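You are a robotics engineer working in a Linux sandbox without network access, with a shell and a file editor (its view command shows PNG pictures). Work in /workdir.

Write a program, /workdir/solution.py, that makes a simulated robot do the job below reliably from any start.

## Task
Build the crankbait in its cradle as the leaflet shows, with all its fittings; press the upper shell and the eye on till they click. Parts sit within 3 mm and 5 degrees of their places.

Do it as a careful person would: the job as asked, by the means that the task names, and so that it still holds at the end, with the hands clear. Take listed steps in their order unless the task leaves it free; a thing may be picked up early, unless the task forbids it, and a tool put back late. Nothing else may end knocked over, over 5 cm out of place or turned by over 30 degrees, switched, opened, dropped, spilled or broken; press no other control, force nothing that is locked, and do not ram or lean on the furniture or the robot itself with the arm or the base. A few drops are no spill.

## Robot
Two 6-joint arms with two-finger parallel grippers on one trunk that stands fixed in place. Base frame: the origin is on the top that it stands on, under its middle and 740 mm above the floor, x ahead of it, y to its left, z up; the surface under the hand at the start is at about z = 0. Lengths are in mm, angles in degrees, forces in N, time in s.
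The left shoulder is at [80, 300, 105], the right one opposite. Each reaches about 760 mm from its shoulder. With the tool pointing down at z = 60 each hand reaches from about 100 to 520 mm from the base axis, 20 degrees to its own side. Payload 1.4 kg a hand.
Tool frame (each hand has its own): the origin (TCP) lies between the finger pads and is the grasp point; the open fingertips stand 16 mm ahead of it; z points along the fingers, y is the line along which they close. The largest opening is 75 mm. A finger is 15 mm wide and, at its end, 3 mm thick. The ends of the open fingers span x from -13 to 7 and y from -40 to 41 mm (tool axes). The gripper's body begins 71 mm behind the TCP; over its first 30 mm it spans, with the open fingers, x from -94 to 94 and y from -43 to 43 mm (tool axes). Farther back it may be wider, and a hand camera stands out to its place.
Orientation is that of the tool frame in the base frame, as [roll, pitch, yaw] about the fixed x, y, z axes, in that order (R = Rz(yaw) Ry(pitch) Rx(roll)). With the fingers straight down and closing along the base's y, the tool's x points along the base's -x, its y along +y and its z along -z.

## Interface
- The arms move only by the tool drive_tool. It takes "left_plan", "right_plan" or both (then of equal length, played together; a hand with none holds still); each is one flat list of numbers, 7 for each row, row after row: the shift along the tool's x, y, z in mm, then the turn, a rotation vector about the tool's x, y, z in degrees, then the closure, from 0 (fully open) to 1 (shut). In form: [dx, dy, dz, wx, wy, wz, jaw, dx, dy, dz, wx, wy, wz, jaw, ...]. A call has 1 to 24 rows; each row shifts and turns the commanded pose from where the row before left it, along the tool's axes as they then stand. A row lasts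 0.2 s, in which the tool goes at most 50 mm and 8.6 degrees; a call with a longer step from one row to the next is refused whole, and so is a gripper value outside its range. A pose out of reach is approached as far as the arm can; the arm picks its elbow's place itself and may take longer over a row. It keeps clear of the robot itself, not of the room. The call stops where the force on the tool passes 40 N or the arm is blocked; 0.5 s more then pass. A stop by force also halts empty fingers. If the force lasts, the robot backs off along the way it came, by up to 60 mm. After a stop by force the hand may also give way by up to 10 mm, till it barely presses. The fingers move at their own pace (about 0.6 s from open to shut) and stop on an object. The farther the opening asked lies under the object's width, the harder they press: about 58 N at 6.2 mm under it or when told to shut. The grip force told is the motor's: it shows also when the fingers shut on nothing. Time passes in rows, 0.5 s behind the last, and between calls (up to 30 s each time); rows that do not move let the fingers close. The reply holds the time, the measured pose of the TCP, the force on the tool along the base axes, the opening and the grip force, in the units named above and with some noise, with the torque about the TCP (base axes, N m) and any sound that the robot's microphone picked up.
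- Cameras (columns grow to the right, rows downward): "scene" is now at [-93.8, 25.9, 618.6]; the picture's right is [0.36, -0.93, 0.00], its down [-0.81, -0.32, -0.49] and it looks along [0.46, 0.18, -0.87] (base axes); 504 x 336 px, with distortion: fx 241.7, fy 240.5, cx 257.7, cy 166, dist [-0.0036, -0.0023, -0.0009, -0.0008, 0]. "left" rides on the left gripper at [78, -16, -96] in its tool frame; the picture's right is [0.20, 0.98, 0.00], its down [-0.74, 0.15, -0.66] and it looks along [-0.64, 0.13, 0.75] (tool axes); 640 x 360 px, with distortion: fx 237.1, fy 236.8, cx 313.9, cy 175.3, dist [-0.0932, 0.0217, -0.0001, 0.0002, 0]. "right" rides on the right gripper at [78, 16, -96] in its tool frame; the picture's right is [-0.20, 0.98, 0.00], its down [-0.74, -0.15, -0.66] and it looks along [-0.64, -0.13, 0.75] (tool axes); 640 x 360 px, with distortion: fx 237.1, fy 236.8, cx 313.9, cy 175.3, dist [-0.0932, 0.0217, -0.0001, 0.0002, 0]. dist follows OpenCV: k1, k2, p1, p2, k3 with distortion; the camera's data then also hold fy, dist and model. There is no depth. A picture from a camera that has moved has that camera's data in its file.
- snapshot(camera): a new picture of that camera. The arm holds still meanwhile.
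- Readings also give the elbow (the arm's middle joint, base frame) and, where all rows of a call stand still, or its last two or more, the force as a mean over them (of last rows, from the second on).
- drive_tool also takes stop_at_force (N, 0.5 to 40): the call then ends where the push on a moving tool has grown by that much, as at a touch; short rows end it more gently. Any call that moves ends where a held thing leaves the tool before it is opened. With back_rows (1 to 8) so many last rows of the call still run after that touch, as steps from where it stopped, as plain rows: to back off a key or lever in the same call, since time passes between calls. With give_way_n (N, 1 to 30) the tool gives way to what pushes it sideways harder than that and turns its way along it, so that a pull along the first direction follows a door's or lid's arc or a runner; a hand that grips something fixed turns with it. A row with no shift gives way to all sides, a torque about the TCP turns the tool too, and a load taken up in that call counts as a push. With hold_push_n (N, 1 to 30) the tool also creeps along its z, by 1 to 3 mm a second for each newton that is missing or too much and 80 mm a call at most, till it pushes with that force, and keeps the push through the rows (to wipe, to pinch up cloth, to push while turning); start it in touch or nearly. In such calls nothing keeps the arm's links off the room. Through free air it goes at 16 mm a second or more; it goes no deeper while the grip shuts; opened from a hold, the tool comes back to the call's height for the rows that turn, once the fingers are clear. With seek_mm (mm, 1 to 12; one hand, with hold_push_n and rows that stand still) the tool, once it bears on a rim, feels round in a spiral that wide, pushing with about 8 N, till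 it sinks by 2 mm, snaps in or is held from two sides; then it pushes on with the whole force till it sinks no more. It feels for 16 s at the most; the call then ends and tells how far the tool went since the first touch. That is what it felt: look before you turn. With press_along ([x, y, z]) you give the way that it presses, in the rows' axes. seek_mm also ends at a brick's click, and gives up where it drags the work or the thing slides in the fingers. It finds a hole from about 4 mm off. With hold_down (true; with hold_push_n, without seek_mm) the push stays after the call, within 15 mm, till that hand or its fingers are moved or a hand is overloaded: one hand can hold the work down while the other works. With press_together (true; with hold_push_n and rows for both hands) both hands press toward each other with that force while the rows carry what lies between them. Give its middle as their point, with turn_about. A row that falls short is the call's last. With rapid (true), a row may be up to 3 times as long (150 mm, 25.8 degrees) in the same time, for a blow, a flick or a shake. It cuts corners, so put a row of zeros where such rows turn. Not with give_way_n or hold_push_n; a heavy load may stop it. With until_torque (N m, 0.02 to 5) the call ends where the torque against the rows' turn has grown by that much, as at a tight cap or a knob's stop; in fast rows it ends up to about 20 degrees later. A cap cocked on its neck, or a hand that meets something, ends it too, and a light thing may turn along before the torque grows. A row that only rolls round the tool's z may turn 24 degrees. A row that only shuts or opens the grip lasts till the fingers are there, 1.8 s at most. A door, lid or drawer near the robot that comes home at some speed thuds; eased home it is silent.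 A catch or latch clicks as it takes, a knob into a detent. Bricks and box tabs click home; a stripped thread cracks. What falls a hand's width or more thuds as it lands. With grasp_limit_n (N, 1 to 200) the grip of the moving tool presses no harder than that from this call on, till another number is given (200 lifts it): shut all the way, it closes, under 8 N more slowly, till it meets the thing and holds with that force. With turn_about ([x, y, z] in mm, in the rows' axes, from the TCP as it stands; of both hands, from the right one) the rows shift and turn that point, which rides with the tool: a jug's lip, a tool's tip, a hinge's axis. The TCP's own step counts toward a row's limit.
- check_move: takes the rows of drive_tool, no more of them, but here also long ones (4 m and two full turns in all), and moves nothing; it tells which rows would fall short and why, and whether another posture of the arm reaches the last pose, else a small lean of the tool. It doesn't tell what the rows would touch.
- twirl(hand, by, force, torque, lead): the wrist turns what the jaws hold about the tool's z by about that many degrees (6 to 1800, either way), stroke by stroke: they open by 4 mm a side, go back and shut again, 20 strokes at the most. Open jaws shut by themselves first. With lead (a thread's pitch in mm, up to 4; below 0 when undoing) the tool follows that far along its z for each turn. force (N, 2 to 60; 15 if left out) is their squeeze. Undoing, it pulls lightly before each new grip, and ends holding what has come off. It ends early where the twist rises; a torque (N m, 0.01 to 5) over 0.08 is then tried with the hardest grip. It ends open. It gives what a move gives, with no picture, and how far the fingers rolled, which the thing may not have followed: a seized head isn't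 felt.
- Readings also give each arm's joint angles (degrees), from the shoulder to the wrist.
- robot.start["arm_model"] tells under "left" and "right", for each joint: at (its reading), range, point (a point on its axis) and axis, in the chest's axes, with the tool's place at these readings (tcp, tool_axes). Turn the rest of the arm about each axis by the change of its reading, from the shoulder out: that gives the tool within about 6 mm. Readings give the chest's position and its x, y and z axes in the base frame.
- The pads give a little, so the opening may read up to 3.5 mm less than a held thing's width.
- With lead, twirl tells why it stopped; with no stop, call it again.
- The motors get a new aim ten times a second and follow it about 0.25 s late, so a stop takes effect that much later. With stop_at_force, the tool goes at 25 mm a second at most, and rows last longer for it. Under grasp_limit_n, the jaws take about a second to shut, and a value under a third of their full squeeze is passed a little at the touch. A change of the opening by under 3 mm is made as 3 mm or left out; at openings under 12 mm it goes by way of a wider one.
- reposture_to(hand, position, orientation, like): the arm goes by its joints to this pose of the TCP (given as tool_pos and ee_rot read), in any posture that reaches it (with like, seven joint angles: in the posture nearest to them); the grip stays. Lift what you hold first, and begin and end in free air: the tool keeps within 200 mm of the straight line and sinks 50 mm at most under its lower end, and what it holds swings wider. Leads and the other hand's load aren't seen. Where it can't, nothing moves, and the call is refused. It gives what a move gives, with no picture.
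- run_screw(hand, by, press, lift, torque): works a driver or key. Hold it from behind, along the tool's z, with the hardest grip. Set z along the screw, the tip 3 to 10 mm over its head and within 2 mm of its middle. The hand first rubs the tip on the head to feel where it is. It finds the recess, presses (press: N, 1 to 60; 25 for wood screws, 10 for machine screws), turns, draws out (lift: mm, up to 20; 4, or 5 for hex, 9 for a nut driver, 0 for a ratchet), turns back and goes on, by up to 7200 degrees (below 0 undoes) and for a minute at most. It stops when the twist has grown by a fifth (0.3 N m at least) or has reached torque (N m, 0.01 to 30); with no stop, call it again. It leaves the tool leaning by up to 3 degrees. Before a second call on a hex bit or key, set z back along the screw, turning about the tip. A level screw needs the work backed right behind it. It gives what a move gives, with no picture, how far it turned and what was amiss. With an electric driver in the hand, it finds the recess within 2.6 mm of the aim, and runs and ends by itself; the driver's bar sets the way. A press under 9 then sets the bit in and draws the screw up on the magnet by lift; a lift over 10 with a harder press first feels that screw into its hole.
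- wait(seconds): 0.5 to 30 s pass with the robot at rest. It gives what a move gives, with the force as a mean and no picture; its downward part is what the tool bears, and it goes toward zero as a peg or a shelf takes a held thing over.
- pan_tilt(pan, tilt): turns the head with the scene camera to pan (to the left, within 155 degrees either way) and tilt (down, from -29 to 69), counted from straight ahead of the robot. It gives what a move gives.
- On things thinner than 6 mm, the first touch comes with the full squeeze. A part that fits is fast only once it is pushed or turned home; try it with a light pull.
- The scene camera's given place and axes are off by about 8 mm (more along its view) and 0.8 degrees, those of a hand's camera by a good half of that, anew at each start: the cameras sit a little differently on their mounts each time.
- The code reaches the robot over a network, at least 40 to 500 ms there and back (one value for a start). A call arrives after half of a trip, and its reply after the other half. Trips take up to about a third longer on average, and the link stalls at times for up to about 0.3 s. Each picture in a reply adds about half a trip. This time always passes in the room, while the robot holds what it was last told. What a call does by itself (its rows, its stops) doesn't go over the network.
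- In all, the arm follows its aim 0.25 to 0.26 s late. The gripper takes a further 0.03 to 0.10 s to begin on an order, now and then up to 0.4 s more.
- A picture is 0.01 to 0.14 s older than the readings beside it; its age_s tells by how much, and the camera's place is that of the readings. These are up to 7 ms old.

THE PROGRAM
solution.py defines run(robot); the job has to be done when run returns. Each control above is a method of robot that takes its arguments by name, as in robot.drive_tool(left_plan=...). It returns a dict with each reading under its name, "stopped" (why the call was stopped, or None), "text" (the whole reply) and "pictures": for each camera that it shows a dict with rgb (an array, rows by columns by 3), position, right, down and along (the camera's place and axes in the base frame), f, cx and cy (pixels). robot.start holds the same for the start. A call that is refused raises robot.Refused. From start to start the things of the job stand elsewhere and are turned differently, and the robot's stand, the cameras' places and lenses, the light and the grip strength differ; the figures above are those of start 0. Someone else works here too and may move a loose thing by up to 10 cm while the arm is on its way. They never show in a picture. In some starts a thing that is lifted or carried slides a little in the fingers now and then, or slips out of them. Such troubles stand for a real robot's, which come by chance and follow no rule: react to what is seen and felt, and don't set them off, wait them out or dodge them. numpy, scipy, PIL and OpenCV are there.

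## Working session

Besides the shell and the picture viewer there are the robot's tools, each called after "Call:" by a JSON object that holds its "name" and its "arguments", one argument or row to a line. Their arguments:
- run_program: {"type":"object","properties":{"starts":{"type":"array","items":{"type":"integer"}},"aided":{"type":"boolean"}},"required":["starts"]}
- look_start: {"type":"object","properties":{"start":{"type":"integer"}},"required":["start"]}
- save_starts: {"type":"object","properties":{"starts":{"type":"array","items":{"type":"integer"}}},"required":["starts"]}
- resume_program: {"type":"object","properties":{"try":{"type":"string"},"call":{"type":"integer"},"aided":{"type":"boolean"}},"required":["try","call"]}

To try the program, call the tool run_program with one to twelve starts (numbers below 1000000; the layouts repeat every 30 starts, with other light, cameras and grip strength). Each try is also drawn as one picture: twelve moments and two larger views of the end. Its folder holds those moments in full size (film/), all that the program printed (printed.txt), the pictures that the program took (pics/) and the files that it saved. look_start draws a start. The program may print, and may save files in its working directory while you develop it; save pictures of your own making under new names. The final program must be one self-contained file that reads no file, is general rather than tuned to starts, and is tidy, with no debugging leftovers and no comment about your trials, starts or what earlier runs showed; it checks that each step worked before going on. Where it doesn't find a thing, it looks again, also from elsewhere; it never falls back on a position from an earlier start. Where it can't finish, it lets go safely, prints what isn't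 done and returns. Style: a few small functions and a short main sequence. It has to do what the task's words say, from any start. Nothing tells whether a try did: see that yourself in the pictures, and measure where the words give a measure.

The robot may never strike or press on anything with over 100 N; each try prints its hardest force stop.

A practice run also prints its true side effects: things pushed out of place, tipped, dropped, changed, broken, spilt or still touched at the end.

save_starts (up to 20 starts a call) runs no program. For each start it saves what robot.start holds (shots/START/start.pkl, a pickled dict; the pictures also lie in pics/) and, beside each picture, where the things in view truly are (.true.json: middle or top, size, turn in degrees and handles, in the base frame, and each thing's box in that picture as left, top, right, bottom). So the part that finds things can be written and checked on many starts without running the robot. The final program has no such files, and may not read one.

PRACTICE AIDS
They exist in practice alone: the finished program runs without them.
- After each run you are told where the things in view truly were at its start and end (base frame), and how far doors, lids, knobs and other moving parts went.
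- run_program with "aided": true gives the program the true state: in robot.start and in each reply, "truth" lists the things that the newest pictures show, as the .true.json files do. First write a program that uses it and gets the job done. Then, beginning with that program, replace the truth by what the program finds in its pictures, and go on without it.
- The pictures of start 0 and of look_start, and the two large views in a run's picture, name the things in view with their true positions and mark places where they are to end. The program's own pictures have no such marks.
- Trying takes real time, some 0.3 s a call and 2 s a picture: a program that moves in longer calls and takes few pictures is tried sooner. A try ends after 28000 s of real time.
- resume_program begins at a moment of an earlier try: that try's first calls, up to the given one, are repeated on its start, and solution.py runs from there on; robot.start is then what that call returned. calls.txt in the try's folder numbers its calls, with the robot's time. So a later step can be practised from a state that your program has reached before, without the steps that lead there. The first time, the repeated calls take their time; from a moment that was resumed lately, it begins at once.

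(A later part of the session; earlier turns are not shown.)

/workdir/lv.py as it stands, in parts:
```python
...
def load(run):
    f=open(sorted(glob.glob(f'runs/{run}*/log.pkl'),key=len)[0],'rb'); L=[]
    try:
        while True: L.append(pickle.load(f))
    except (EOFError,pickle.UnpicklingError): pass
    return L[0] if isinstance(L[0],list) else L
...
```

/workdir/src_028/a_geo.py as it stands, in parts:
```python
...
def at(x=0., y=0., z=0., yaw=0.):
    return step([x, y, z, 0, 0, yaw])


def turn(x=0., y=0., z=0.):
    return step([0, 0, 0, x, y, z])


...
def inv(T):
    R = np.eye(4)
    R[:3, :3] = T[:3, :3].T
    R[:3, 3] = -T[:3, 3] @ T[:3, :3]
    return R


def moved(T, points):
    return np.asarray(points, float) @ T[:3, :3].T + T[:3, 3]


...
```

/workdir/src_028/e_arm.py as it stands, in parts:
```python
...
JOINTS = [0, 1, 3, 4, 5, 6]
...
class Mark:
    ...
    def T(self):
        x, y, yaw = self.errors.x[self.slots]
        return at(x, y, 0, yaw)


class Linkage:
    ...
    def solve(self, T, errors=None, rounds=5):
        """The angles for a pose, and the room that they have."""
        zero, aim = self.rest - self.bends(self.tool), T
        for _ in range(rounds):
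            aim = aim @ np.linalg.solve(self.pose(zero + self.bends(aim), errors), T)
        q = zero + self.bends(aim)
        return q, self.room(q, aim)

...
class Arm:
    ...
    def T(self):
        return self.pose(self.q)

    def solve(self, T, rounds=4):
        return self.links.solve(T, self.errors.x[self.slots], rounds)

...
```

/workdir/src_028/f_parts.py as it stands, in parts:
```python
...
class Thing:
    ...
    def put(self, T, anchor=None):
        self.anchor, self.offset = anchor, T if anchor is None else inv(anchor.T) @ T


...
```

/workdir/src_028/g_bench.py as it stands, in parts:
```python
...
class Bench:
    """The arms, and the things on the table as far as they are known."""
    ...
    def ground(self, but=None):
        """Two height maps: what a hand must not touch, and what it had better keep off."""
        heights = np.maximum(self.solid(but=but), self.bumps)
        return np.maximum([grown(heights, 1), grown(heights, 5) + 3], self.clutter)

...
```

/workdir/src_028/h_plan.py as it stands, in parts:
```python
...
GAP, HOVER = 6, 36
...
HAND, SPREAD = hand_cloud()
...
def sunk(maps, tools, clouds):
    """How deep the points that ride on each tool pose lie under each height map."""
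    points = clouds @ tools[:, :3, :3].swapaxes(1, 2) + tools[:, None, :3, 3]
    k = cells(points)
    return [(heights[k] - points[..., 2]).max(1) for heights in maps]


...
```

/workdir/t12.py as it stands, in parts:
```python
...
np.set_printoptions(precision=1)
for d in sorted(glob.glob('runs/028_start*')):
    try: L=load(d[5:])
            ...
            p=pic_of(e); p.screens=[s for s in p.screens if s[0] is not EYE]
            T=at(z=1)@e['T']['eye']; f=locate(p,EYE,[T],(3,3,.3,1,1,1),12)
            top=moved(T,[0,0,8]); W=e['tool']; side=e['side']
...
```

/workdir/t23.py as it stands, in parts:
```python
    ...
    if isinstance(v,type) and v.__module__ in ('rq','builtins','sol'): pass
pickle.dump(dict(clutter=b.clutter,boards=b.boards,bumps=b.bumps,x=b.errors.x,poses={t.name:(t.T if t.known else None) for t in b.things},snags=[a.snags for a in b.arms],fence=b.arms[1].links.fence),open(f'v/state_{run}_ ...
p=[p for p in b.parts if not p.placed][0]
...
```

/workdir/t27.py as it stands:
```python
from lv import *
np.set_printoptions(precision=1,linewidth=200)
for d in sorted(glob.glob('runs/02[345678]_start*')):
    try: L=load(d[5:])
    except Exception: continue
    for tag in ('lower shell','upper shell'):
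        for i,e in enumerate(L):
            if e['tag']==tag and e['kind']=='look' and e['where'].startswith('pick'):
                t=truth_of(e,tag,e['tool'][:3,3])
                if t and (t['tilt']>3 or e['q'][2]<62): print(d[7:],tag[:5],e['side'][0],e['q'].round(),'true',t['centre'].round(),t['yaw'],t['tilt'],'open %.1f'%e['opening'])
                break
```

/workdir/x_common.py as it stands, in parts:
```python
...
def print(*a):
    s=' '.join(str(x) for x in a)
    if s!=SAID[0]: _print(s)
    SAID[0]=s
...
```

```bash
cd /workdir && sed -i "s/t\['centre'\].round()/np.round(t['centre'])/" t27.py && python t27.py | cut -c1-150; sed -i "s/runs\/028_start/runs\/02[678]_start/; s/T=at(z=1)@e/T=at(z=3)@e/" t12.py && python t12.py | cut -c1-190
```

```text
4_start30 lower l [-43.   8. 119.  57.  94. -44.] true [231. 495.  19.] 2.0 7 open 53.2
4_start32 lower l [-32.  36.  79.  63.  85.  40.] true [425. 496.  25.] 76.0 8 open 52.8
4_start35 lower l [-71.  20. 107.  64.  73.  -0.] true [185. 517.  16.] -107.0 18 open 53.2
4_start35 upper l [-26.  33.  84.  72.  98.  50.] true [376. 463.  22.] 76.0 9 open 52.6
4_start37 lower l [-40.  32.  87.  72.  69. -53.] true [313. 498.  17.] -13.0 18 open 48.3
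4_start41 lower l [-56.   8. 123.  48.  72.  44.] true [269. 477.  15.] 100.0 14 open 52.9
4_start51 lower l [-56.  -6. 135.  55.  79.  28.] true [188. 408.  17.] -93.0 11 open 53.1
4_start51 upper l [-22.  21. 103.  62.  89.  77.] true [370. 402.  22.] 99.0 9 open 52.8
4_start59 upper l [ -14.   59.   49.   77.  122. -108.] true [506. 495.  14.] -90.0 14 open 52.5
5_start30 lower l [-43.   8. 119.  57.  94. -44.] true [231. 494.  19.] 2.0 7 open 53.2
5_start30 upper l [-33.  40.  72.  71.  88.  22.] true [407. 504.  23.] 57.0 5 open 52.8
5_start31 lower l [ 58. -19. 141.  60.  85. -95.] true [160. 162.  19.] -151.0 7 open 52.9
5_start31 upper l [  0.  33.  87.  72.  86. -34.] true [368. 321.  19.] 147.0 11 open 52.9
5_start32 lower l [-32.  36.  79.  64.  85.  40.] true [424. 496.  24.] 75.0 8 open 52.8
5_start32 upper l [-12.  57.  46.  68. 130.  43.] true [520. 481.  15.] 70.0 17 open 47.3
5_start33 upper l [ 26.  27.  95.  68.  89. -47.] true [344. 208.  23.] 108.0 9 open 53.0
5_start40 lower l [-79.  -2. 131.  56.  82. -11.] true [127. 475.  17.] 72.0 12 open 53.3
5_start41 lower l [-57.   8. 123.  48.  72.  43.] true [269. 478.  14.] 100.0 13 open 53.1
5_start41 upper l [-31.  48.  63.  77.  75.  87.] true [465. 467.  25.] 117.0 9 open 53.1
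5_start47 lower r [66. 34. 83. 71. 93. 29.] true [195.  42.  19.] 43.0 9 open 53.3
5_start49 lower l [-42. -14. 144.  41.  74.  78.] true [263. 388.  17.] 117.0 15 open 53.1
5_start54 upper l [-21.  -4. 133.  45.  97. -94.] true [277. 470.  22.] 105.0 7 open 53.0
5_start56 lower l [ -7.  12. 115.  66.  98. -13.] true [257. 359.  24.] 174.0 10 open 52.9
5_start56 upper l [ -5.  37.  81.  77. 101. -81.] true [413. 391.  23.] -76.0 9 open 52.9
6_start34 upper l [ -14.   -3.  134.   45.  106. -113.] true [310. 503.  21.] -100.0 5 open 32.2
6_start38 lower l [-75.  14. 114.  60.  76.  -5.] true [162. 494.  16.] -106.0 16 open 53.2
6_start38 upper l [-34.  21. 102.  64.  89.  82.] true [360. 421.  21.] -65.0 9 open 52.9
6_start44 lower l [-43.   5. 122.  58.  90. -34.] true [222. 474.  20.] 10.0 8 open 53.1
6_start44 upper l [-29.  16. 110.  57.  77.  38.] true [344. 395.  23.] 66.0 9 open 52.8
6_start45 lower l [-77.  -9. 137.  50.  72.  11.] true [154. 411.  16.] -97.0 19 open 51.0
6_start46 lower l [-72. -12. 146.  42.  67. 102.] true [218. 462.  18.] 171.0 6 open 52.9
6_start46 upper l [-18.  43.  67.  69.  99.  16.] true [463. 452.  18.] 33.0 9 open 52.5
6_start48 lower l [-42.  19. 113.  73.  82.  -0.] true [200. 396.  18.] 44.0 10 open 48.4
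6_start73 upper l [-32.  30.  90.  67.  90.  83.] true [381. 461.  18.] 112.0 11 open 52.8
6_start77 lower r [67. 34. 83. 70. 93. 29.] true [194.  43.  19.] 42.0 8 open 52.8
6_start79 lower l [-42. -14. 144.  41.  74.  79.] true [264. 388.  17.] 118.0 15 open 52.9
6_start79 upper l [-18.  49.  58.  68. 110.  74.] true [507. 453.   7.] 91.0 0 open 47.2
7_start102 lower l [-31.  34.  83.  75.  89.  -8.] true [309. 460.  22.] -158.0 10 open 53.2
7_start102 upper l [-26.  47.  59.  66.  78. -37.] true [517. 484.  18.] 164.0 8 open 42.6
7_start105 lower l [-76.  -6. 137.  57.  71.  10.] true [153. 411.  16.] -96.0 19 open 53.0
7_start105 upper l [-38.  28.  91.  65.  88.  31.] true [347. 496.  23.] 64.0 4 open 53.0
7_start106 lower l [-72. -11. 145.  43.  66. 101.] true [218. 462.  18.] 170.0 6 open 52.9
7_start106 upper l [-18.  43.  67.  68.  98.  16.] true [463. 453.  17.] 33.0 9 open 52.9
7_start111 lower l [-56.  -6. 135.  55.  80.  28.] true [188. 408.  17.] -93.0 12 open 53.0
7_start111 upper l [-22.  21. 102.  61.  89.  77.] true [373. 402.  22.] 101.0 9 open 52.7
7_start113 upper l [ -24.    7.  121.   40.  104. -113.] true [343. 491.  25.] -88.0 5 open 52.7
7_start115 lower l [-37.   2. 125.  50.  86. -67.] true [231. 492.  17.] 151.0 7 open 52.9
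7_start115 upper l [-29.  24.  96.  42.  87. -10.] true [469. 519.  19.] -160.0 9 open 32.0
7_start117 lower l [-10.  -5. 132.  56.  93. -21.] true [231. 352.  20.] -9.0 8 open 52.5
7_start117 upper l [-20.  48.  59.  72.  87. -40.] true [480. 466.  16.] -17.0 6 open 52.8
7_start118 lower l [-21.   5. 120.  52.  85. -54.] true [294. 425.  23.] 148.0 9 open 53.0
7_start119 upper l [ -14.   60.   49.   77.  121. -108.] true [507. 496.  13.] -91.0 13 open 52.5
7_start95 lower l [-71.  20. 107.  64.  73.  -1.] true [183. 517.  16.] -106.0 18 open 53.2
7_start95 upper l [-26.  33.  83.  72.  98.  50.] true [378. 463.  22.] 77.0 9 open 52.8
7_start97 lower l [-36.  37.  80.  80.  76. -51.] true [313. 497.  17.] -13.0 18 open 48.8
7_start97 upper l [-22.   5. 124.  50.  75.  59.] true [328. 336.  24.] 81.0 10 open 52.8
7_start98 lower l [-75.  14. 114.  60.  76.  -5.] true [162. 494.  16.] -106.0 16 open 53.1
7_start98 upper l [-34.  21. 101.  64.  89.  82.] true [360. 421.  21.] -65.0 10 open 52.9
8_start120 lower l [-43.   8. 119.  56.  94. -44.] true [231. 495.  19.] 2.0 7 open 53.1
8_start120 upper l [-32.  41.  72.  72.  89.  22.] true [409. 502.  23.] 58.0 5 open 52.8
8_start121 lower l [  48.  -17.  139.   63.   75. -106.] true [160. 162.  19.] -151.0 7 open 52.9
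8_start121 upper l [ -0.  33.  88.  71.  85. -35.] true [368. 321.  19.] 147.0 11 open 52.9
8_start122 lower l [-32.  35.  79.  64.  85.  40.] true [424. 496.  24.] 75.0 8 open 53.0
8_start122 upper l [-12.  58.  44.  69. 131.  43.] true [521. 480.  14.] 69.0 17 open 46.7
8_start123 upper l [ 25.  27.  95.  68.  89. -48.] true [346. 208.  23.] 109.0 9 open 53.0
8_start127 lower l [-40.  32.  87.  72.  69. -53.] true [313. 497.  17.] -13.0 19 open 48.1
8_start127 upper l [-21.   5. 124.  49.  74.  59.] true [328. 336.  24.] 81.0 10 open 52.8
8_start130 lower l [-79.  -3. 131.  56.  82. -11.] true [127. 475.  17.] 72.0 12 open 53.1
8_start131 lower l [-56.   8. 123.  47.  72.  44.] true [270. 478.  15.] 100.0 14 open 53.2
8_start132 lower l [-32.  33.  83.  75.  89.  -9.] true [309. 461.  22.] -157.0 10 open 53.0
8_start132 upper l [-25.  46.  60.  67.  80. -37.] true [516. 480.  18.] 167.0 9 open 40.8
8_start133 upper l [-32.  30.  89.  68.  89.  83.] true [381. 461.  18.] 112.0 11 open 52.8
8_start135 lower l [-75.  -5. 137.  56.  71.  10.] true [154. 411.  16.] -96.0 19 open 53.1
8_start135 upper l [-38.  28.  91.  64.  88.  31.] true [347. 496.  23.] 63.0 5 open 52.8
8_start144 upper l [-21.  -4. 132.  45.  97. -94.] true [276. 470.  22.] 105.0 7 open 53.0
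8_start146 lower l [ -7.  12. 115.  65.  98. -12.] true [257. 358.  24.] 174.0 9 open 53.3
8_start146 upper l [ -5.  37.  80.  77. 100. -81.] true [413. 391.  23.] -75.0 10 open 52.8
6 34 538 l lean -5 mid-eye [4.  1.9 6.2] seen [ 3.5 -2.2] 0.45  [ 0.8 -0.5 -8. ] 20True 
6 38 562 l lean -5 mid-eye [ 6.2 -1.4  5.9] seen [-6.8 -0.6] 0.34  [ 0.7  0.9 -8.8] 17 [  0.7  -0.1 -10.8] 24True 
6 39 438 l lean -5 mid-eye [4.7 1.2 5.6] seen [0. 0.] 0.00  [ 0.9  0.2 -7.8] 19 [ 0.5  0.2 -8.9] 28True 
6 44 457 l lean -5 mid-eye [ 6.3 -1.1  7. ] seen [-0.1 -5.5] 0.27  [-0.1  1.6 -8.7] 18 [-0.2  0.7 -9.8] 26True 
6 46 589 l lean -5 mid-eye [ 6.4 -1.2  7. ] seen [-2.4  0.4] 0.78  [-2.5 -0.6 -9.6] 18True 
6 48 519 l lean -5 mid-eye [6.8 0.9 6.4] seen [-3.2  2.1] 0.31  [-0.8  0.6 -9.9] 19True 
6 52 479 l lean -5 mid-eye [4.1 0.3 6.7] seen [2.9 1.3] 0.16  [ 1.   0.8 -9.1] 19True 
6 66 519 r lean -5 mid-eye [6.3 0.1 6.6] seen [-0.9  0.1] 0.86  [-1.8 -0.3 -8.6] 18True 
6 73 740 l lean -5 mid-eye [6.6 1.2 6.4] seen [0. 0.] 0.00  [ 0.4  0.3 -8.4] 19 [-0.1  0.1 -9.3] 25 [  1.4   0.6 -11.6] 31False
6 73 749 l lean -5 mid-eye [5.2 0.4 7.8] seen [ 0.5 -0.5] 0.42  [ 2.1  3.2 -9.4] 17 [  2.3   3.9 -11.3] 27 [  3.5   4.5 -13.2] 30False
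6 73 758 l lean -5 mid-eye [6.9 1.4 6.6] seen [ 0.7 -0.1] 0.50  [-2.3  3.8 -8.4] 19 [ -2.8   6.6 -11.5] 24 [ -2.5   6.9 -11.9] 30False
6 73 836 l lean -5 mid-eye [4.7 1.3 5.5] seen [0. 0.] 0.00  [ 1.9 -0.2 -8. ] 17 [ 1.4 -0.3 -8.5] 26 [  1.6   0.  -10.3] 30False
6 73 845 l lean -5 mid-eye [ 5.4 -1.   7.8] seen [ 1.7 -1.4] 0.44  [-0.8  2.1 -9.7] 17True 
6 77 470 r lean -5 mid-eye [ 5.8 -0.9  6. ] seen [-1.8 -1.4] 0.87  [-1.3  1.  -7. ] 18 [-1.5  1.5 -7.5] 27 [ -0.7   1.3 -10.8] 31False
6 77 479 r lean -5 mid-eye [ 5.9 -1.2  6.7] seen [-2.  -0.9] 0.89  [-0.7  1.3 -9.4] 17True 
6 79 554 l lean -5 mid-eye [ 4.  -1.8  7. ] seen [0. 0.] 0.00  [ -0.5   0.2 -10.2] 16True 
7 102 728 r lean -10 mid-eye [ 2.9 -0.5  6.5] seen [-0.1 -1.3] 0.38  [-1.5  2.1 -9.2] 16 [ -2.2   3.6 -12. ] 24 [ -2.7   5.3 -17.4] 28 [ -2.7   5.3 -17.4] 29False
7 102 739 r lean -15 mid-eye [ 1.7  1.6 10.7] seen [-2.2 -1.5] 0.78  [ -1.7  -1.2 -14.1] 14 [ -3.   -3.  -17.6] 24 [ -2.8  -1.3 -23.3] 29 [ -2.8  -1.3 -23.3] 27False
7 102 750 l lean -5 mid-eye [4.4 0.6 6.8] seen [ 5.  -0.6] 0.28  [-0.6  1.2 -9.2] 18 [ -0.9   1.5 -10.9] 28True 
7 106 506 l lean -5 mid-eye [3.7 0.9 5.8] seen [3.4 1.3] 0.18  [-0.1  0.1 -8.6] 18True 
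7 111 556 l lean -5 mid-eye [ 1.2 -1.   6.8] seen [-3.6  1.1] 0.63  [ 1.   1.1 -9. ] 19True 
7 113 470 r lean -5 mid-eye [4.7 0.7 5.9] seen [0. 0.] 0.00  [-2.4  1.3 -8.9] 16True 
7 115 452 l lean -5 mid-eye [ 3.6 -0.4  5.6] seen [2.2 0.4] 0.46  [-2.1 -1.8 -9. ] 16True 
7 117 629 l lean -5 mid-eye [ 4.5 -0.6  7.4] seen [-1.3 -6.7] 0.25  [-1.8 -0.1 -9. ] 20True 
7 118 524 r lean -15 mid-eye [ 2.1 -1.2  8.4] seen [ 1.2 -2.2] 0.55  [ -2.9   1.4 -12.4] 16 [ -3.7   1.6 -17.2] 25True 
7 119 531 l lean -5 mid-eye [3.9 1.8 4.6] seen [-1.6  0.8] 0.49  [-0.9  0.2 -7.7] 18True 
7 95 492 r lean -15 mid-eye [2.2 0.8 7.4] seen [-0.4 -0.1] 0.62  [-0.5 -3.5 -9.7] 15 [ -1.   -6.2 -14. ] 24 [ -1.6  -7.4 -18.8] 29 [ -1.6  -7.4 -18.8] 28False
7 95 504 r lean -20 mid-eye [1.2 0.8 9. ] seen [5.3 3.6] 0.28  [ -1.8   0.6 -11.8] 17 [ -1.2   0.1 -15.4] 25 [ -2.    0.7 -20.8] 29 [ -2.    0.7 -20.9] 30False
7 95 516 l lean -5 mid-eye [ 4.7 -1.2  6.8] seen [6.  7.1] 0.05  [-1.7  0.8 -9.1] 18True 
7 97 603 l lean -5 mid-eye [ 4.7 -1.3  6.5] seen [ 6.7 -4.5] 0.27  [-2.4 -0.1 -8.9] 17True 
7 98 585 l lean -5 mid-eye [4.3 0.1 5.9] seen [0.2 1.1] 0.86  [-1.6 -0.4 -9.2] 17True 
8 120 518 l lean -5 mid-eye [4.5 0.1 5.6] seen [4.4 0.3] 0.41  [-1.7 -0.9 -8. ] 18True 
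8 121 475 r lean -5 mid-eye [ 3.3 -0.8  7.4] seen [-1.6 -0.5] 0.60  [  0.8   0.3 -10.4] 19True 
8 122 464 l lean -5 mid-eye [3.6 0.4 7.3] seen [0.6 0.2] 0.62  [-0.7 -0.7 -8.5] 18True 
8 123 510 r lean -5 mid-eye [2.8 0.7 6. ] seen [ 1.  -1.3] 0.51  [-1.6  0.1 -7.6] 18True 
8 127 512 l lean -5 mid-eye [4.7 0.9 5.2] seen [-1.2  9.2] 0.25  [ -3.5  -3.9 -12. ] 15 [ -5.9  -3.8 -12.6] 24 [ -6.   -3.4 -13.7] 30False
8 127 521 l lean -5 mid-eye [3.3 1.  5.9] seen [0. 0.] 0.00  [-0.6 -0.3 -3.8] 23 [  7.8  -2.8 -12.6] 21 [  5.3  -5.1 -14.5] 27False
8 127 530 l lean -5 mid-eye [3.1 0.4 5.9] seen [ 9.4 -9.5] 0.18  [ -0.6   0.4 -13.2] 14 [ -3.2   0.3 -15. ] 22 [ -4.1   0.9 -16.9] 26False
8 130 550 l lean -5 mid-eye [ 4.5 -0.4  6.4] seen [-5.7 -1.2] 0.25  [-1.1  1.2 -8.2] 18 [ -1.    1.2 -10.3] 28 [  0.2   1.4 -12.3] 31False
8 130 560 l lean -5 mid-eye [ 2.6 -2.2  9.4] seen [-2.5  2.3] 0.69  [  0.9   2.3 -10.6] 16 [  0.9   2.4 -12.6] 24 [  2.5   4.2 -18. ] 28False
8 130 569 l lean -5 mid-eye [ 2.9 -0.6  8.1] seen [-0.  1.] 0.88  [ -1.9   2.  -12.3] 16True 
8 132 560 l lean -5 mid-eye [5.  0.9 4.7] seen [ 5.  -2.5] 0.32  [ 0.7  1.4 -6.3] 19 [ 0.2  1.5 -7.5] 26True 
8 133 553 l lean -5 mid-eye [ 5.1 -0.3  7. ] seen [0. 0.] 0.00  [-0.5  0.1 -9.2] 18True 
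8 135 491 l lean -5 mid-eye [ 4.9 -1.6  8. ] seen [0.7 0.5] 0.41  [ -1.4   3.2 -12.2] 14True 
8 144 457 r lean -5 mid-eye [ 2.3 -1.5  8.6] seen [-0.5 -2.5] 0.53  [ -2.9   1.8 -13.8] 15True 
8 146 448 l lean -5 mid-eye [ 4.6 -1.9  6.6] seen [ 7.3 -3.3] 0.13  [-2.3  1.5 -8.6] 19True 
```

```bash
cd /workdir && cat > st.py <<'E'
"""state(run,n): a bench from a saved state, with the current source"""
from lv import *
def state(run,n):
    L=load(run); S=pickle.load(open(f'v/state_{run}_{n}.pkl','rb'))
    class R: start=L[0]['start']
    b=Bench(R); b.errors.x=S['x']; b.clutter,b.boards,b.bumps=S['clutter'],S['boards'],S['bumps']
    e=[e for e in L if e['kind']=='look' and e['n']<=n][-1]
    for a in b.arms:
        m=[x for x in L if x['kind']=='look' and x['side']==a.side][-1]; a.mount=inv(m['tool'])@m['camera']
    for t in b.things:
        if S['poses'][t.name] is not None: t.put(S['poses'][t.name])
    return b
E
cat > q2.py <<'E'
from st import *
np.set_printoptions(precision=1,linewidth=200)
b=state('028_start131',523); p=b.parts[-2]
for x in b.parts[:-2]: x.placed=True
g=b.ground(p); arm=b.arms[0]
Gs=np.array([x.T for x in p.grips]); w=np.array([x.width for x in p.grips])
for roll in (0,4,8,12,-8):
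    tools=p.T@at(z=4)@turn(x=roll)@at(z=-4)@Gs
    q,room=arm.solve(tools,2); room2=arm.solve(at(z=HOVER)@tools,2)[1]
    hard,soft=sunk(g,tools,HAND+w[:,None,None]*SPREAD)
    print('roll',roll,'max room',room.max().round(1),room2.max().round(1))
    for k in np.argsort(-np.minimum(room-2.5,room2)+np.maximum(hard,0))[:5]:
        print('  ',k,moved(Gs[k],[1,0,16]),tools[k,:3,2],'room',round(room[k],1),round(room2[k],1),'hard',round(hard[k],1),round(soft[k],1),q[k].round())
print(arm.links.range, arm.links.lengths)
E
python q2.py | cut -c1-170
```

```text
roll 0 max room -17.0 -20.7
   50 [-32.1   0.    5.5] [-0.2 -0.2 -1. ] room -19.6 -23.1 hard 40.0 100.7 [-26.  74.  14. 108.  87.  83.]
   34 [-32.5   0.    2.8] [-0.2 -0.2 -1. ] room -19.3 -22.9 hard 42.6 103.3 [-26.  75.  14. 107.  87.  83.]
   184 [43.9 -0.   7.2] [-0.4  0.5 -0.8] room -18.4 -22.1 hard 50.9 136.9 [-13.  79.  14. 106. 123. -83.]
   19 [-15.4   0.    4.5] [-0.3  0.  -1. ] room -19.4 -22.9 hard 50.7 110.3 [-24.  74.  14. 107.  96.  84.]
   168 [43.5 -0.   4.6] [-0.4  0.5 -0.8] room -18.1 -21.9 hard 53.5 139.5 [-13.  79.  14. 106. 123. -83.]
roll 4 max room -20.5 -24.0
   50 [-32.1   0.    5.5] [-0.3 -0.2 -0.9] room -22.6 -26.1 hard 57.7 133.9 [-26.  75.  14. 111.  87.  84.]
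   34 [-32.5   0.    2.8] [-0.3 -0.2 -0.9] room -22.4 -25.9 hard 60.2 127.4 [-26.  75.  14. 110.  87.  84.]
   19 [-15.4   0.    4.5] [-0.3 -0.  -0.9] room -22.5 -25.9 hard 63.7 125.5 [-24.  75.  14. 110.  97.  85.]
   84 [1.8 0.  5.5] [-0.4  0.1 -0.9] room -22.5 -25.9 hard 67.6 133.8 [-23.  74.  14. 110. 106.  86.]
   68 [-0.1  0.   2.8] [-0.4  0.1 -0.9] room -22.3 -25.7 hard 70.3 136.5 [-22.  74.  14. 110. 106.  87.]
roll 8 max room -23.8 -27.2
   50 [-32.1   0.    5.5] [-0.4 -0.2 -0.9] room -25.6 -29.0 hard 75.8 146.9 [-26.  76.  14. 114.  88.  84.]
   34 [-32.5   0.    2.8] [-0.4 -0.2 -0.9] room -25.4 -28.8 hard 78.3 145.6 [-26.  76.  14. 113.  88.  84.]
   19 [-15.4   0.    4.5] [-0.4 -0.  -0.9] room -25.5 -28.9 hard 78.6 150.3 [-24.  76.  14. 114.  97.  86.]
   3 [-16.7   0.    1.8] [-0.4 -0.  -0.9] room -25.3 -28.7 hard 81.2 152.9 [-24.  76.  14. 113.  97.  86.]
   84 [1.8 0.  5.5] [-0.5  0.1 -0.9] room -25.6 -28.9 hard 81.3 149.7 [-23.  75.  14. 114. 106.  87.]
roll 12 max room -27.1 -30.4
   34 [-32.5   0.    2.8] [-0.4 -0.2 -0.9] room -28.4 -31.7 hard 96.8 185.3 [-26.  78.  14. 116.  88.  85.]
   50 [-32.1   0.    5.5] [-0.4 -0.2 -0.9] room -28.6 -31.9 hard 96.9 182.9 [-26.  77.  14. 117.  88.  85.]
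   19 [-15.4   0.    4.5] [-0.5 -0.1 -0.9] room -28.5 -31.9 hard 97.7 172.7 [-24.  77.  14. 117.  97.  86.]
   68 [-0.1  0.   2.8] [-0.5  0.1 -0.9] room -28.5 -31.8 hard 98.0 168.6 [-22.  77.  14. 116. 106.  88.]
   84 [1.8 0.  5.5] [-0.5  0.1 -0.9] room -28.6 -32.0 hard 99.9 171.6 [-23.  76.  14. 117. 107.  88.]
roll -8 max room 4.3 -4.9
   200 [63.5 -0.   4.6] [-0.3  0.5 -0.8] room 4.3 -4.9 hard -8.7 38.9 [-15.  64.  42.  84. 124. -86.]
   216 [63.9 -0.   7.2] [-0.3  0.5 -0.8] room 3.6 -5.9 hard -11.4 36.2 [-15.  64.  41.  84. 124. -86.]
   168 [43.5 -0.   4.6] [-0.3  0.5 -0.8] room 1.8 -8.0 hard 7.1 59.2 [-12.  65.  39.  86. 123. -84.]
   169 [40.5 -0.   3.7] [-0.2  0.4 -0.9] room -0.3 -15.1 hard -7.2 23.8 [-15.  65.  35.  88. 114. -87.]
   185 [42.6 -0.   6.4] [-0.2  0.4 -0.9] room -1.1 -15.3 hard -10.0 20.9 [-15.  65.  34.  89. 114. -87.]
[[-148.  173.]
 [ -88.  118.]
 [   2.  175.]
 [ -88.   88.]
 [   2.  178.]
 [-118.  118.]] (np.float64(264.00329543397754), np.float64(252.19052321607964), np.float64(73.92004814510138))
```

```bash
cd /workdir && sed -i 's/for roll in (0,4,8,12,-8)/for roll in (-10,-12,-16)/' q2.py && python q2.py | cut -c1-170 | head -20; python lv.py 028_start130 50 62 c | cut -c1-220 | head -20;  python lv.py 028_start130 128 134 c | cut -c1-220 | head
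```

```text
roll -10 max room 9.0 0.9
   200 [63.5 -0.   4.6] [-0.3  0.5 -0.8] room 9.0 0.9 hard -8.1 23.0 [-15.  61.  47.  79. 124. -87.]
   216 [63.9 -0.   7.2] [-0.3  0.5 -0.8] room 8.4 0.1 hard -10.8 20.3 [-15.  61.  47.  80. 124. -87.]
   168 [43.5 -0.   4.6] [-0.3  0.5 -0.8] room 6.7 -1.7 hard 1.4 46.8 [-12.  62.  45.  81. 123. -84.]
   169 [40.5 -0.   3.7] [-0.2  0.4 -0.9] room 5.2 -4.6 hard -6.5 11.2 [-15.  61.  43.  83. 114. -87.]
   185 [42.6 -0.   6.4] [-0.2  0.4 -0.9] room 4.6 -5.6 hard -9.3 2.9 [-15.  61.  42.  83. 114. -87.]
roll -12 max room 13.4 5.8
   200 [63.5 -0.   4.6] [-0.2  0.5 -0.8] room 13.4 5.8 hard -7.6 10.6 [-15.  58.  52.  75. 124. -87.]
   216 [63.9 -0.   7.2] [-0.2  0.5 -0.8] room 12.8 5.1 hard -10.3 7.9 [-15.  58.  52.  75. 124. -87.]
   168 [43.5 -0.   4.6] [-0.2  0.5 -0.8] room 11.1 3.4 hard -4.2 36.7 [-12.  59.  50.  77. 124. -84.]
   184 [43.9 -0.   7.2] [-0.2  0.5 -0.8] room 10.6 2.7 hard -2.5 39.5 [-12.  59.  50.  77. 124. -84.]
   169 [40.5 -0.   3.7] [-0.2  0.4 -0.9] room 10.0 1.4 hard -5.8 2.2 [-15.  57.  49.  78. 114. -87.]
roll -16 max room 17.9 14.4
   200 [63.5 -0.   4.6] [-0.2  0.6 -0.8] room 17.9 14.4 hard -6.4 1.6 [-15.  53.  61.  66. 124. -87.]
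   216 [63.9 -0.   7.2] [-0.2  0.6 -0.8] room 17.7 13.9 hard -9.2 -1.2 [-15.  53.  60.  67. 124. -87.]
   168 [43.5 -0.   4.6] [-0.2  0.6 -0.8] room 17.1 12.2 hard -4.6 23.5 [-12.  54.  59.  69. 124. -84.]
   184 [43.9 -0.   7.2] [-0.2  0.6 -0.8] room 16.9 11.6 hard -7.4 20.8 [-12.  54.  59.  69. 124. -84.]
   169 [40.5 -0.   3.7] [-0.1  0.4 -0.9] room 16.7 11.0 hard -4.3 3.7 [-15.  52.  58.  69. 114. -87.]
[[-148.  173.]
 [ -88.  118.]
     #50 drive_tool left 7 t 121.4 [200.5, 111.9, 147.9] F [1.6, -0.8, 1.2] open 25.0 0.1 
#51  view<survey<take_stock l tip [196.6 125.8 129.4] o25.0 F1.2  
     #52 drive_tool left 17 t 127.0 [418.7, 611.1, 181.7] F [-5.2, -2.7, -2.1] open 25.0 0.1 
#53  view<survey<take_stock l tip [399.7 620.7 160.9] o25.0 F-2.1  
     #54 drive_tool left 20 t 133.1 [306.4, 392.8, 535.7] F [-0.5, -0.2, -1.6] open 25.0 0.1 
     #55 reposture_to right 0 t 134.2 [305.7, -389.2, 540.8] F [-0.6, -0.6, -0.5] open 25.0 0.1 
     #56 drive_tool right 22 t 139.6 [289.9, -239.4, 141.8] F [0.5, -0.6, 1.6] open 25.0 0.2 
#57  view<survey<take_stock r tip [ 289.  -238.6  123.5] o25.0 F1.6  
     #58 drive_tool right 6 t 143.0 [474.2, -304.6, 177.7] F [-3.5, -0.3, -1.3] open 25.0 0.0 
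#59  view<survey<take_stock r tip [ 476.6 -302.4  161.9] o25.0 F-1.3  
     #60 drive_tool right 24 t 149.9 [123.7, -135.5, 143.5] F [0.6, -1.0, -0.8] open 25.0 0.0 stopped in row 24 (right hand): the arm was blocked (forearm on something outside); the commanded pose is now the measured one
     #61 reposture_to right 0 t 151.2 [123.8, -135.5, 143.5] F [-0.5, -0.1, -0.1] open 25.0 0.0 
     #62 drive_tool right 6 t 153.6 [284.5, -144.5, 141.4] F [-2.2, -0.8, -1.6] open 25.0 0.1 
     #128 drive_tool right 7 t 341.1 [118.4, -112.1, 58.8] F [-0.7, 0.0, 0.3] open 59.4 0.0 
  >> set_down 
     #129 drive_tool right 5 t 343.5 [148.4, -149.0, 99.4] F [-1.4, 0.5, -2.6] open 59.4 0.1 
#130 lower shell view<examine<find r tip [ 144.8 -138.5   85.4] o59.4 F-2.6 b fit [ 128.8 -122.2   15.1] y134.6 t0.6 s1.00 n426 true [130, -126, 10] y133 t0
     #131 drive_tool right 19 t 349.2 [136.7, -170.3, 99.1] F [1.2, -0.5, -1.1] open 59.4 0.2 stopped in row 17 (right hand): the arm was blocked (forearm on something outside); the commanded pose is now the measured one
     #132 reposture_to right 0 t 350.8 [136.4, -170.2, 99.1] F [0.4, 0.2, 0.0] open 59.4 0.1 
     #133 drive_tool right 9 t 353.6 [144.7, -132.2, 107.2] F [-1.9, -0.9, -1.0] open 59.4 0.1 
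#134 lower shell view<examine<find r tip [ 139.7 -121.8   90.5] o59.4 F-1.0 cb fit [ 129.4 -121.8   14.6] y134.6 t0.3 s1.00 n463 true [130, -126, 10] y133 t0
```

```bash
cd /workdir && cat > t28.py <<'E'
from lv import *
np.set_printoptions(precision=0,linewidth=200)
for d in sorted(glob.glob('runs/02[2345678]_start*')):
    try: L=load(d[5:])
    except Exception: continue
    ys=[]
    for e in L:
        if e['kind']=='drive_tool':
            r=e['r']; ys.append(r['right_elbow'][1])
            if r['stopped']:
                side='left' if 'left_plan' in e['kw'] else 'right'
                print(d[7:],e['n'],e['where'][:14],side[0],np.array(r[side+'_joint angles'])[JOINTS],'elbow',np.array(r[side+'_elbow']),'tool',np.array(r[side+'_tool_pos']),r['stopped'][15:75])
    if ys and min(ys)<-420: print('   ',d[7:],'elbow min y',min(ys))
E
python t28.py | cut -c1-200 | head -70; grep -c . runs/028_start130/calls.txt; python - <<'E'
import pickle,glob
print(glob.glob('/workdir/shots/*')[:40])
E
```

```text
    2_start21 elbow min y -425.1
2_start67 321 bear<hook_in r [ 58.  41.  66.  61.  78. -19.] elbow [ 164. -137.  304.] tool [286.  91.  45.] 9 (right hand): the held thing left the tool; the commanded 
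    2_start67 elbow min y -421.9
4_start30 39 swing<travel r [-30.  -6.  96.  78.  76.  62.] elbow [  51. -295.  367.] tool [ 326. -363.  203.] 13 (right hand): the arm was blocked (forearm on something o
4_start30 141 swing<travel r [-18.  12.  70.  68.  99. -40.] elbow [ 129. -322.  364.] tool [ 421. -472.  241.] 13 (right hand): the force on the tool passed its limit at 4
4_start30 144 swing<travel r [-11.  11.  96.  75. 115. -68.] elbow [ 130. -314.  364.] tool [ 334. -462.  142.] 2 (right hand): the force on the tool passed its limit at 45
4_start30 147 swing<travel r [-20.  29.  71.  81.  93.   8.] elbow [ 200. -352.  335.] tool [ 389. -422.  112.] 18 (right hand): the arm was blocked; the commanded pose is 
4_start30 148 swing<travel r [-20.  28.  74.  77.  87.  32.] elbow [ 195. -350.  338.] tool [ 412. -396.  107.] 7 (right hand): the arm was blocked (forearm on something ou
4_start30 149 swing<travel r [-21.  23.  83.  68.  83.  56.] elbow [ 175. -344.  348.] tool [ 430. -382.  101.] 7 (right hand): the arm was blocked (forearm on something ou
4_start30 150 swing<travel r [-21.  25.  78.  80.  86.  44.] elbow [ 183. -347.  344.] tool [ 394. -385.  112.] 4 (right hand): the arm was blocked (forearm on something ou
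4_start30 151 swing<travel r [-21.  27.  73.  88.  88.  12.] elbow [ 191. -350.  340.] tool [ 361. -401.  125.] 5 (right hand): the arm was blocked (forearm on something ou
4_start30 549 swing<travel r [-40. -23. 102.  67.  68.  82.] elbow [  -3. -247.  348.] tool [ 327. -388.  278.] 19 (right hand): the arm was blocked (forearm on something o
4_start30 751 swing<travel r [  -7.   12.   88.   73.  119. -106.] elbow [ 135. -309.  363.] tool [ 408. -459.  182.] 5 (right hand): the force on the tool passed its limit at 49
4_start37 248 bear<hook_in r [ 63.  44.  62.  59.  74. -22.] elbow [ 150. -119.  296.] tool [248. 140.  44.] 7 (right hand): the held thing left the tool; the commanded 
4_start41 275 move<rise r [ 54.  -2. 120.  47. 118.  61.] elbow [  67. -290.  369.] tool [267. -83.  70.] 5 (right hand): the held thing left the tool; the commanded 
4_start41 350 move<descend l [58. 51. 53. 79. 88. 45.] elbow [179. 110. 272.] tool [260. -88.  35.] 3 (left hand): the force on the tool passed its limit at 40 
5_start40 60 swing<travel r [  3. -24. 130.  78. 105. -74.] elbow [ -26. -305.  347.] tool [ 199. -377.  113.] 9 (right hand): the force on the tool passed its limit at 40
5_start40 68 swing<travel r [   5.  -31.  130.   79.  101. -105.] elbow [ -56. -310.  331.] tool [ 218. -360.  123.] 11 (right hand): the force on the tool passed its limit at 4
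5_start47 169 swing<travel l [-74.  26.  96.  55.  79.  86.] elbow [ 96. 430. 343.] tool [236. 654.  37.] 4 (left hand): the force on the tool passed its limit at 40 
5_start47 172 swing<travel l [-72.  25.  96.  54.  84.  87.] elbow [ 99. 424. 345.] tool [237. 654.  40.] 4 (left hand): the force on the tool passed its limit at 40 
5_start47 175 swing<travel l [-70.  24.  94.  55.  88.  87.] elbow [104. 421. 346.] tool [239. 655.  42.] 4 (left hand): the force on the tool passed its limit at 40 
5_start47 178 swing<travel l [-68.  25.  93.  57.  92.  88.] elbow [108. 422. 345.] tool [240. 654.  43.] 4 (left hand): the force on the tool passed its limit at 40 
5_start47 181 swing<travel l [-67.  25.  92.  57.  95.  87.] elbow [111. 419. 345.] tool [242. 655.  45.] 4 (left hand): the arm was blocked (hand on something outsid
5_start47 184 swing<travel l [-66.  25.  92.  58.  98.  87.] elbow [113. 418. 345.] tool [242. 654.  46.] 4 (left hand): the force on the tool passed its limit at 40 
5_start47 187 swing<travel l [-64.  25.  90.  59. 100.  87.] elbow [118. 419. 344.] tool [252. 658.  52.] 4 (left hand): the arm was blocked; the commanded pose is no
5_start47 518 swing<travel l [-74.  26.  94.  56.  79.  86.] elbow [ 97. 431. 342.] tool [239. 653.  40.] 4 (left hand): the force on the tool passed its limit at 40 
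5_start47 521 swing<travel l [-72.  25.  94.  56.  83.  86.] elbow [101. 426. 344.] tool [240. 653.  41.] 4 (left hand): the force on the tool passed its limit at 41 
5_start47 524 swing<travel l [-70.  25.  94.  56.  87.  86.] elbow [104. 422. 345.] tool [242. 653.  43.] 4 (left hand): the arm was blocked (hand on something outsid
5_start47 527 swing<travel l [-68.  25.  93.  57.  91.  86.] elbow [108. 421. 345.] tool [243. 653.  44.] 4 (left hand): the force on the tool passed its limit at 40 
5_start47 530 swing<travel l [-66.  24.  93.  57.  97.  86.] elbow [113. 415. 347.] tool [246. 652.  47.] 4 (left hand): the arm was blocked (hand on something outsid
5_start47 533 swing<travel l [-64.  23.  93.  57. 100.  86.] elbow [115. 412. 347.] tool [247. 651.  48.] 4 (left hand): the force on the tool passed its limit at 40 
5_start47 536 swing<travel l [-61.   4.  88.  63.  99.  86.] elbow [ 80. 335. 368.] tool [265. 631. 197.] 4 (left hand): the held thing left the tool; the commanded p
5_start47 552 swing<travel l [ -42.   14.  120.   30.  122. -109.] elbow [122. 357. 361.] tool [253. 642.  54.] 3 (left hand): the force on the tool passed its limit at 43 
5_start47 555 swing<travel l [ -46.   12.  118.   32.  113. -112.] elbow [113. 354. 363.] tool [251. 645.  55.] 3 (left hand): the force on the tool passed its limit at 53 
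5_start47 558 swing<travel l [ -48.   11.  116.   34.  108. -113.] elbow [107. 352. 364.] tool [255. 648.  60.] 3 (left hand): the force on the tool passed its limit at 47 
5_start49 663 move<rise r [ 47.   6. 118.  38.  75. -35.] elbow [  93. -264.  367.] tool [266. -51.  38.] 3 (right hand): the held thing left the tool; the commanded 
6_start73 274 swing<travel r [ 55.  25. 108.  49.  45.  83.] elbow [ 135. -191.  344.] tool [131.  64.  59.] 12 (right hand): the held thing left the tool; the commanded
7_start105 84 move<rise l [-76.  -9. 131.  66.  71.  10.] elbow [ 55. 280. 366.] tool [154. 427.  66.] 7 (left hand): the held thing left the tool; the commanded p
8_start130 60 swing<travel r [ 42. -29. 125.  77.  76.  76.] elbow [ -21. -372.  336.] tool [ 124. -136.  144.] 24 (right hand): the arm was blocked (forearm on something o
8_start130 131 swing<travel r [ 49. -28. 131.  67.  79.  -8.] elbow [  -7. -377.  339.] tool [ 137. -170.   99.] 17 (right hand): the arm was blocked (forearm on something o
572
['/workdir/shots/3', '/workdir/shots/23', '/workdir/shots/8', '/workdir/shots/5', '/workdir/shots/17', '/workdir/shots/26', '/workdir/shots/27', '/workdir/shots/21', '/workdir/shots/9', '/workdir/shots/2', '/workdir/shots/11', '/workdir/shots/25', '/workdir/shots/13', '/workdir/shots/6', '/workdir/shots/14', '/workdir/shots/19', '/workdir/shots/29', '/workdir/shots/24', '/workdir/shots/7', '/workdir/shots/0', '/workdir/shots/22', '/workdir/shots/10', '/workdir/shots/18', '/workdir/shots/15', '/workdir/shots/12', '/workdir/shots/16', '/workdir/shots/4', '/workdir/shots/1', '/workdir/shots/28']
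```

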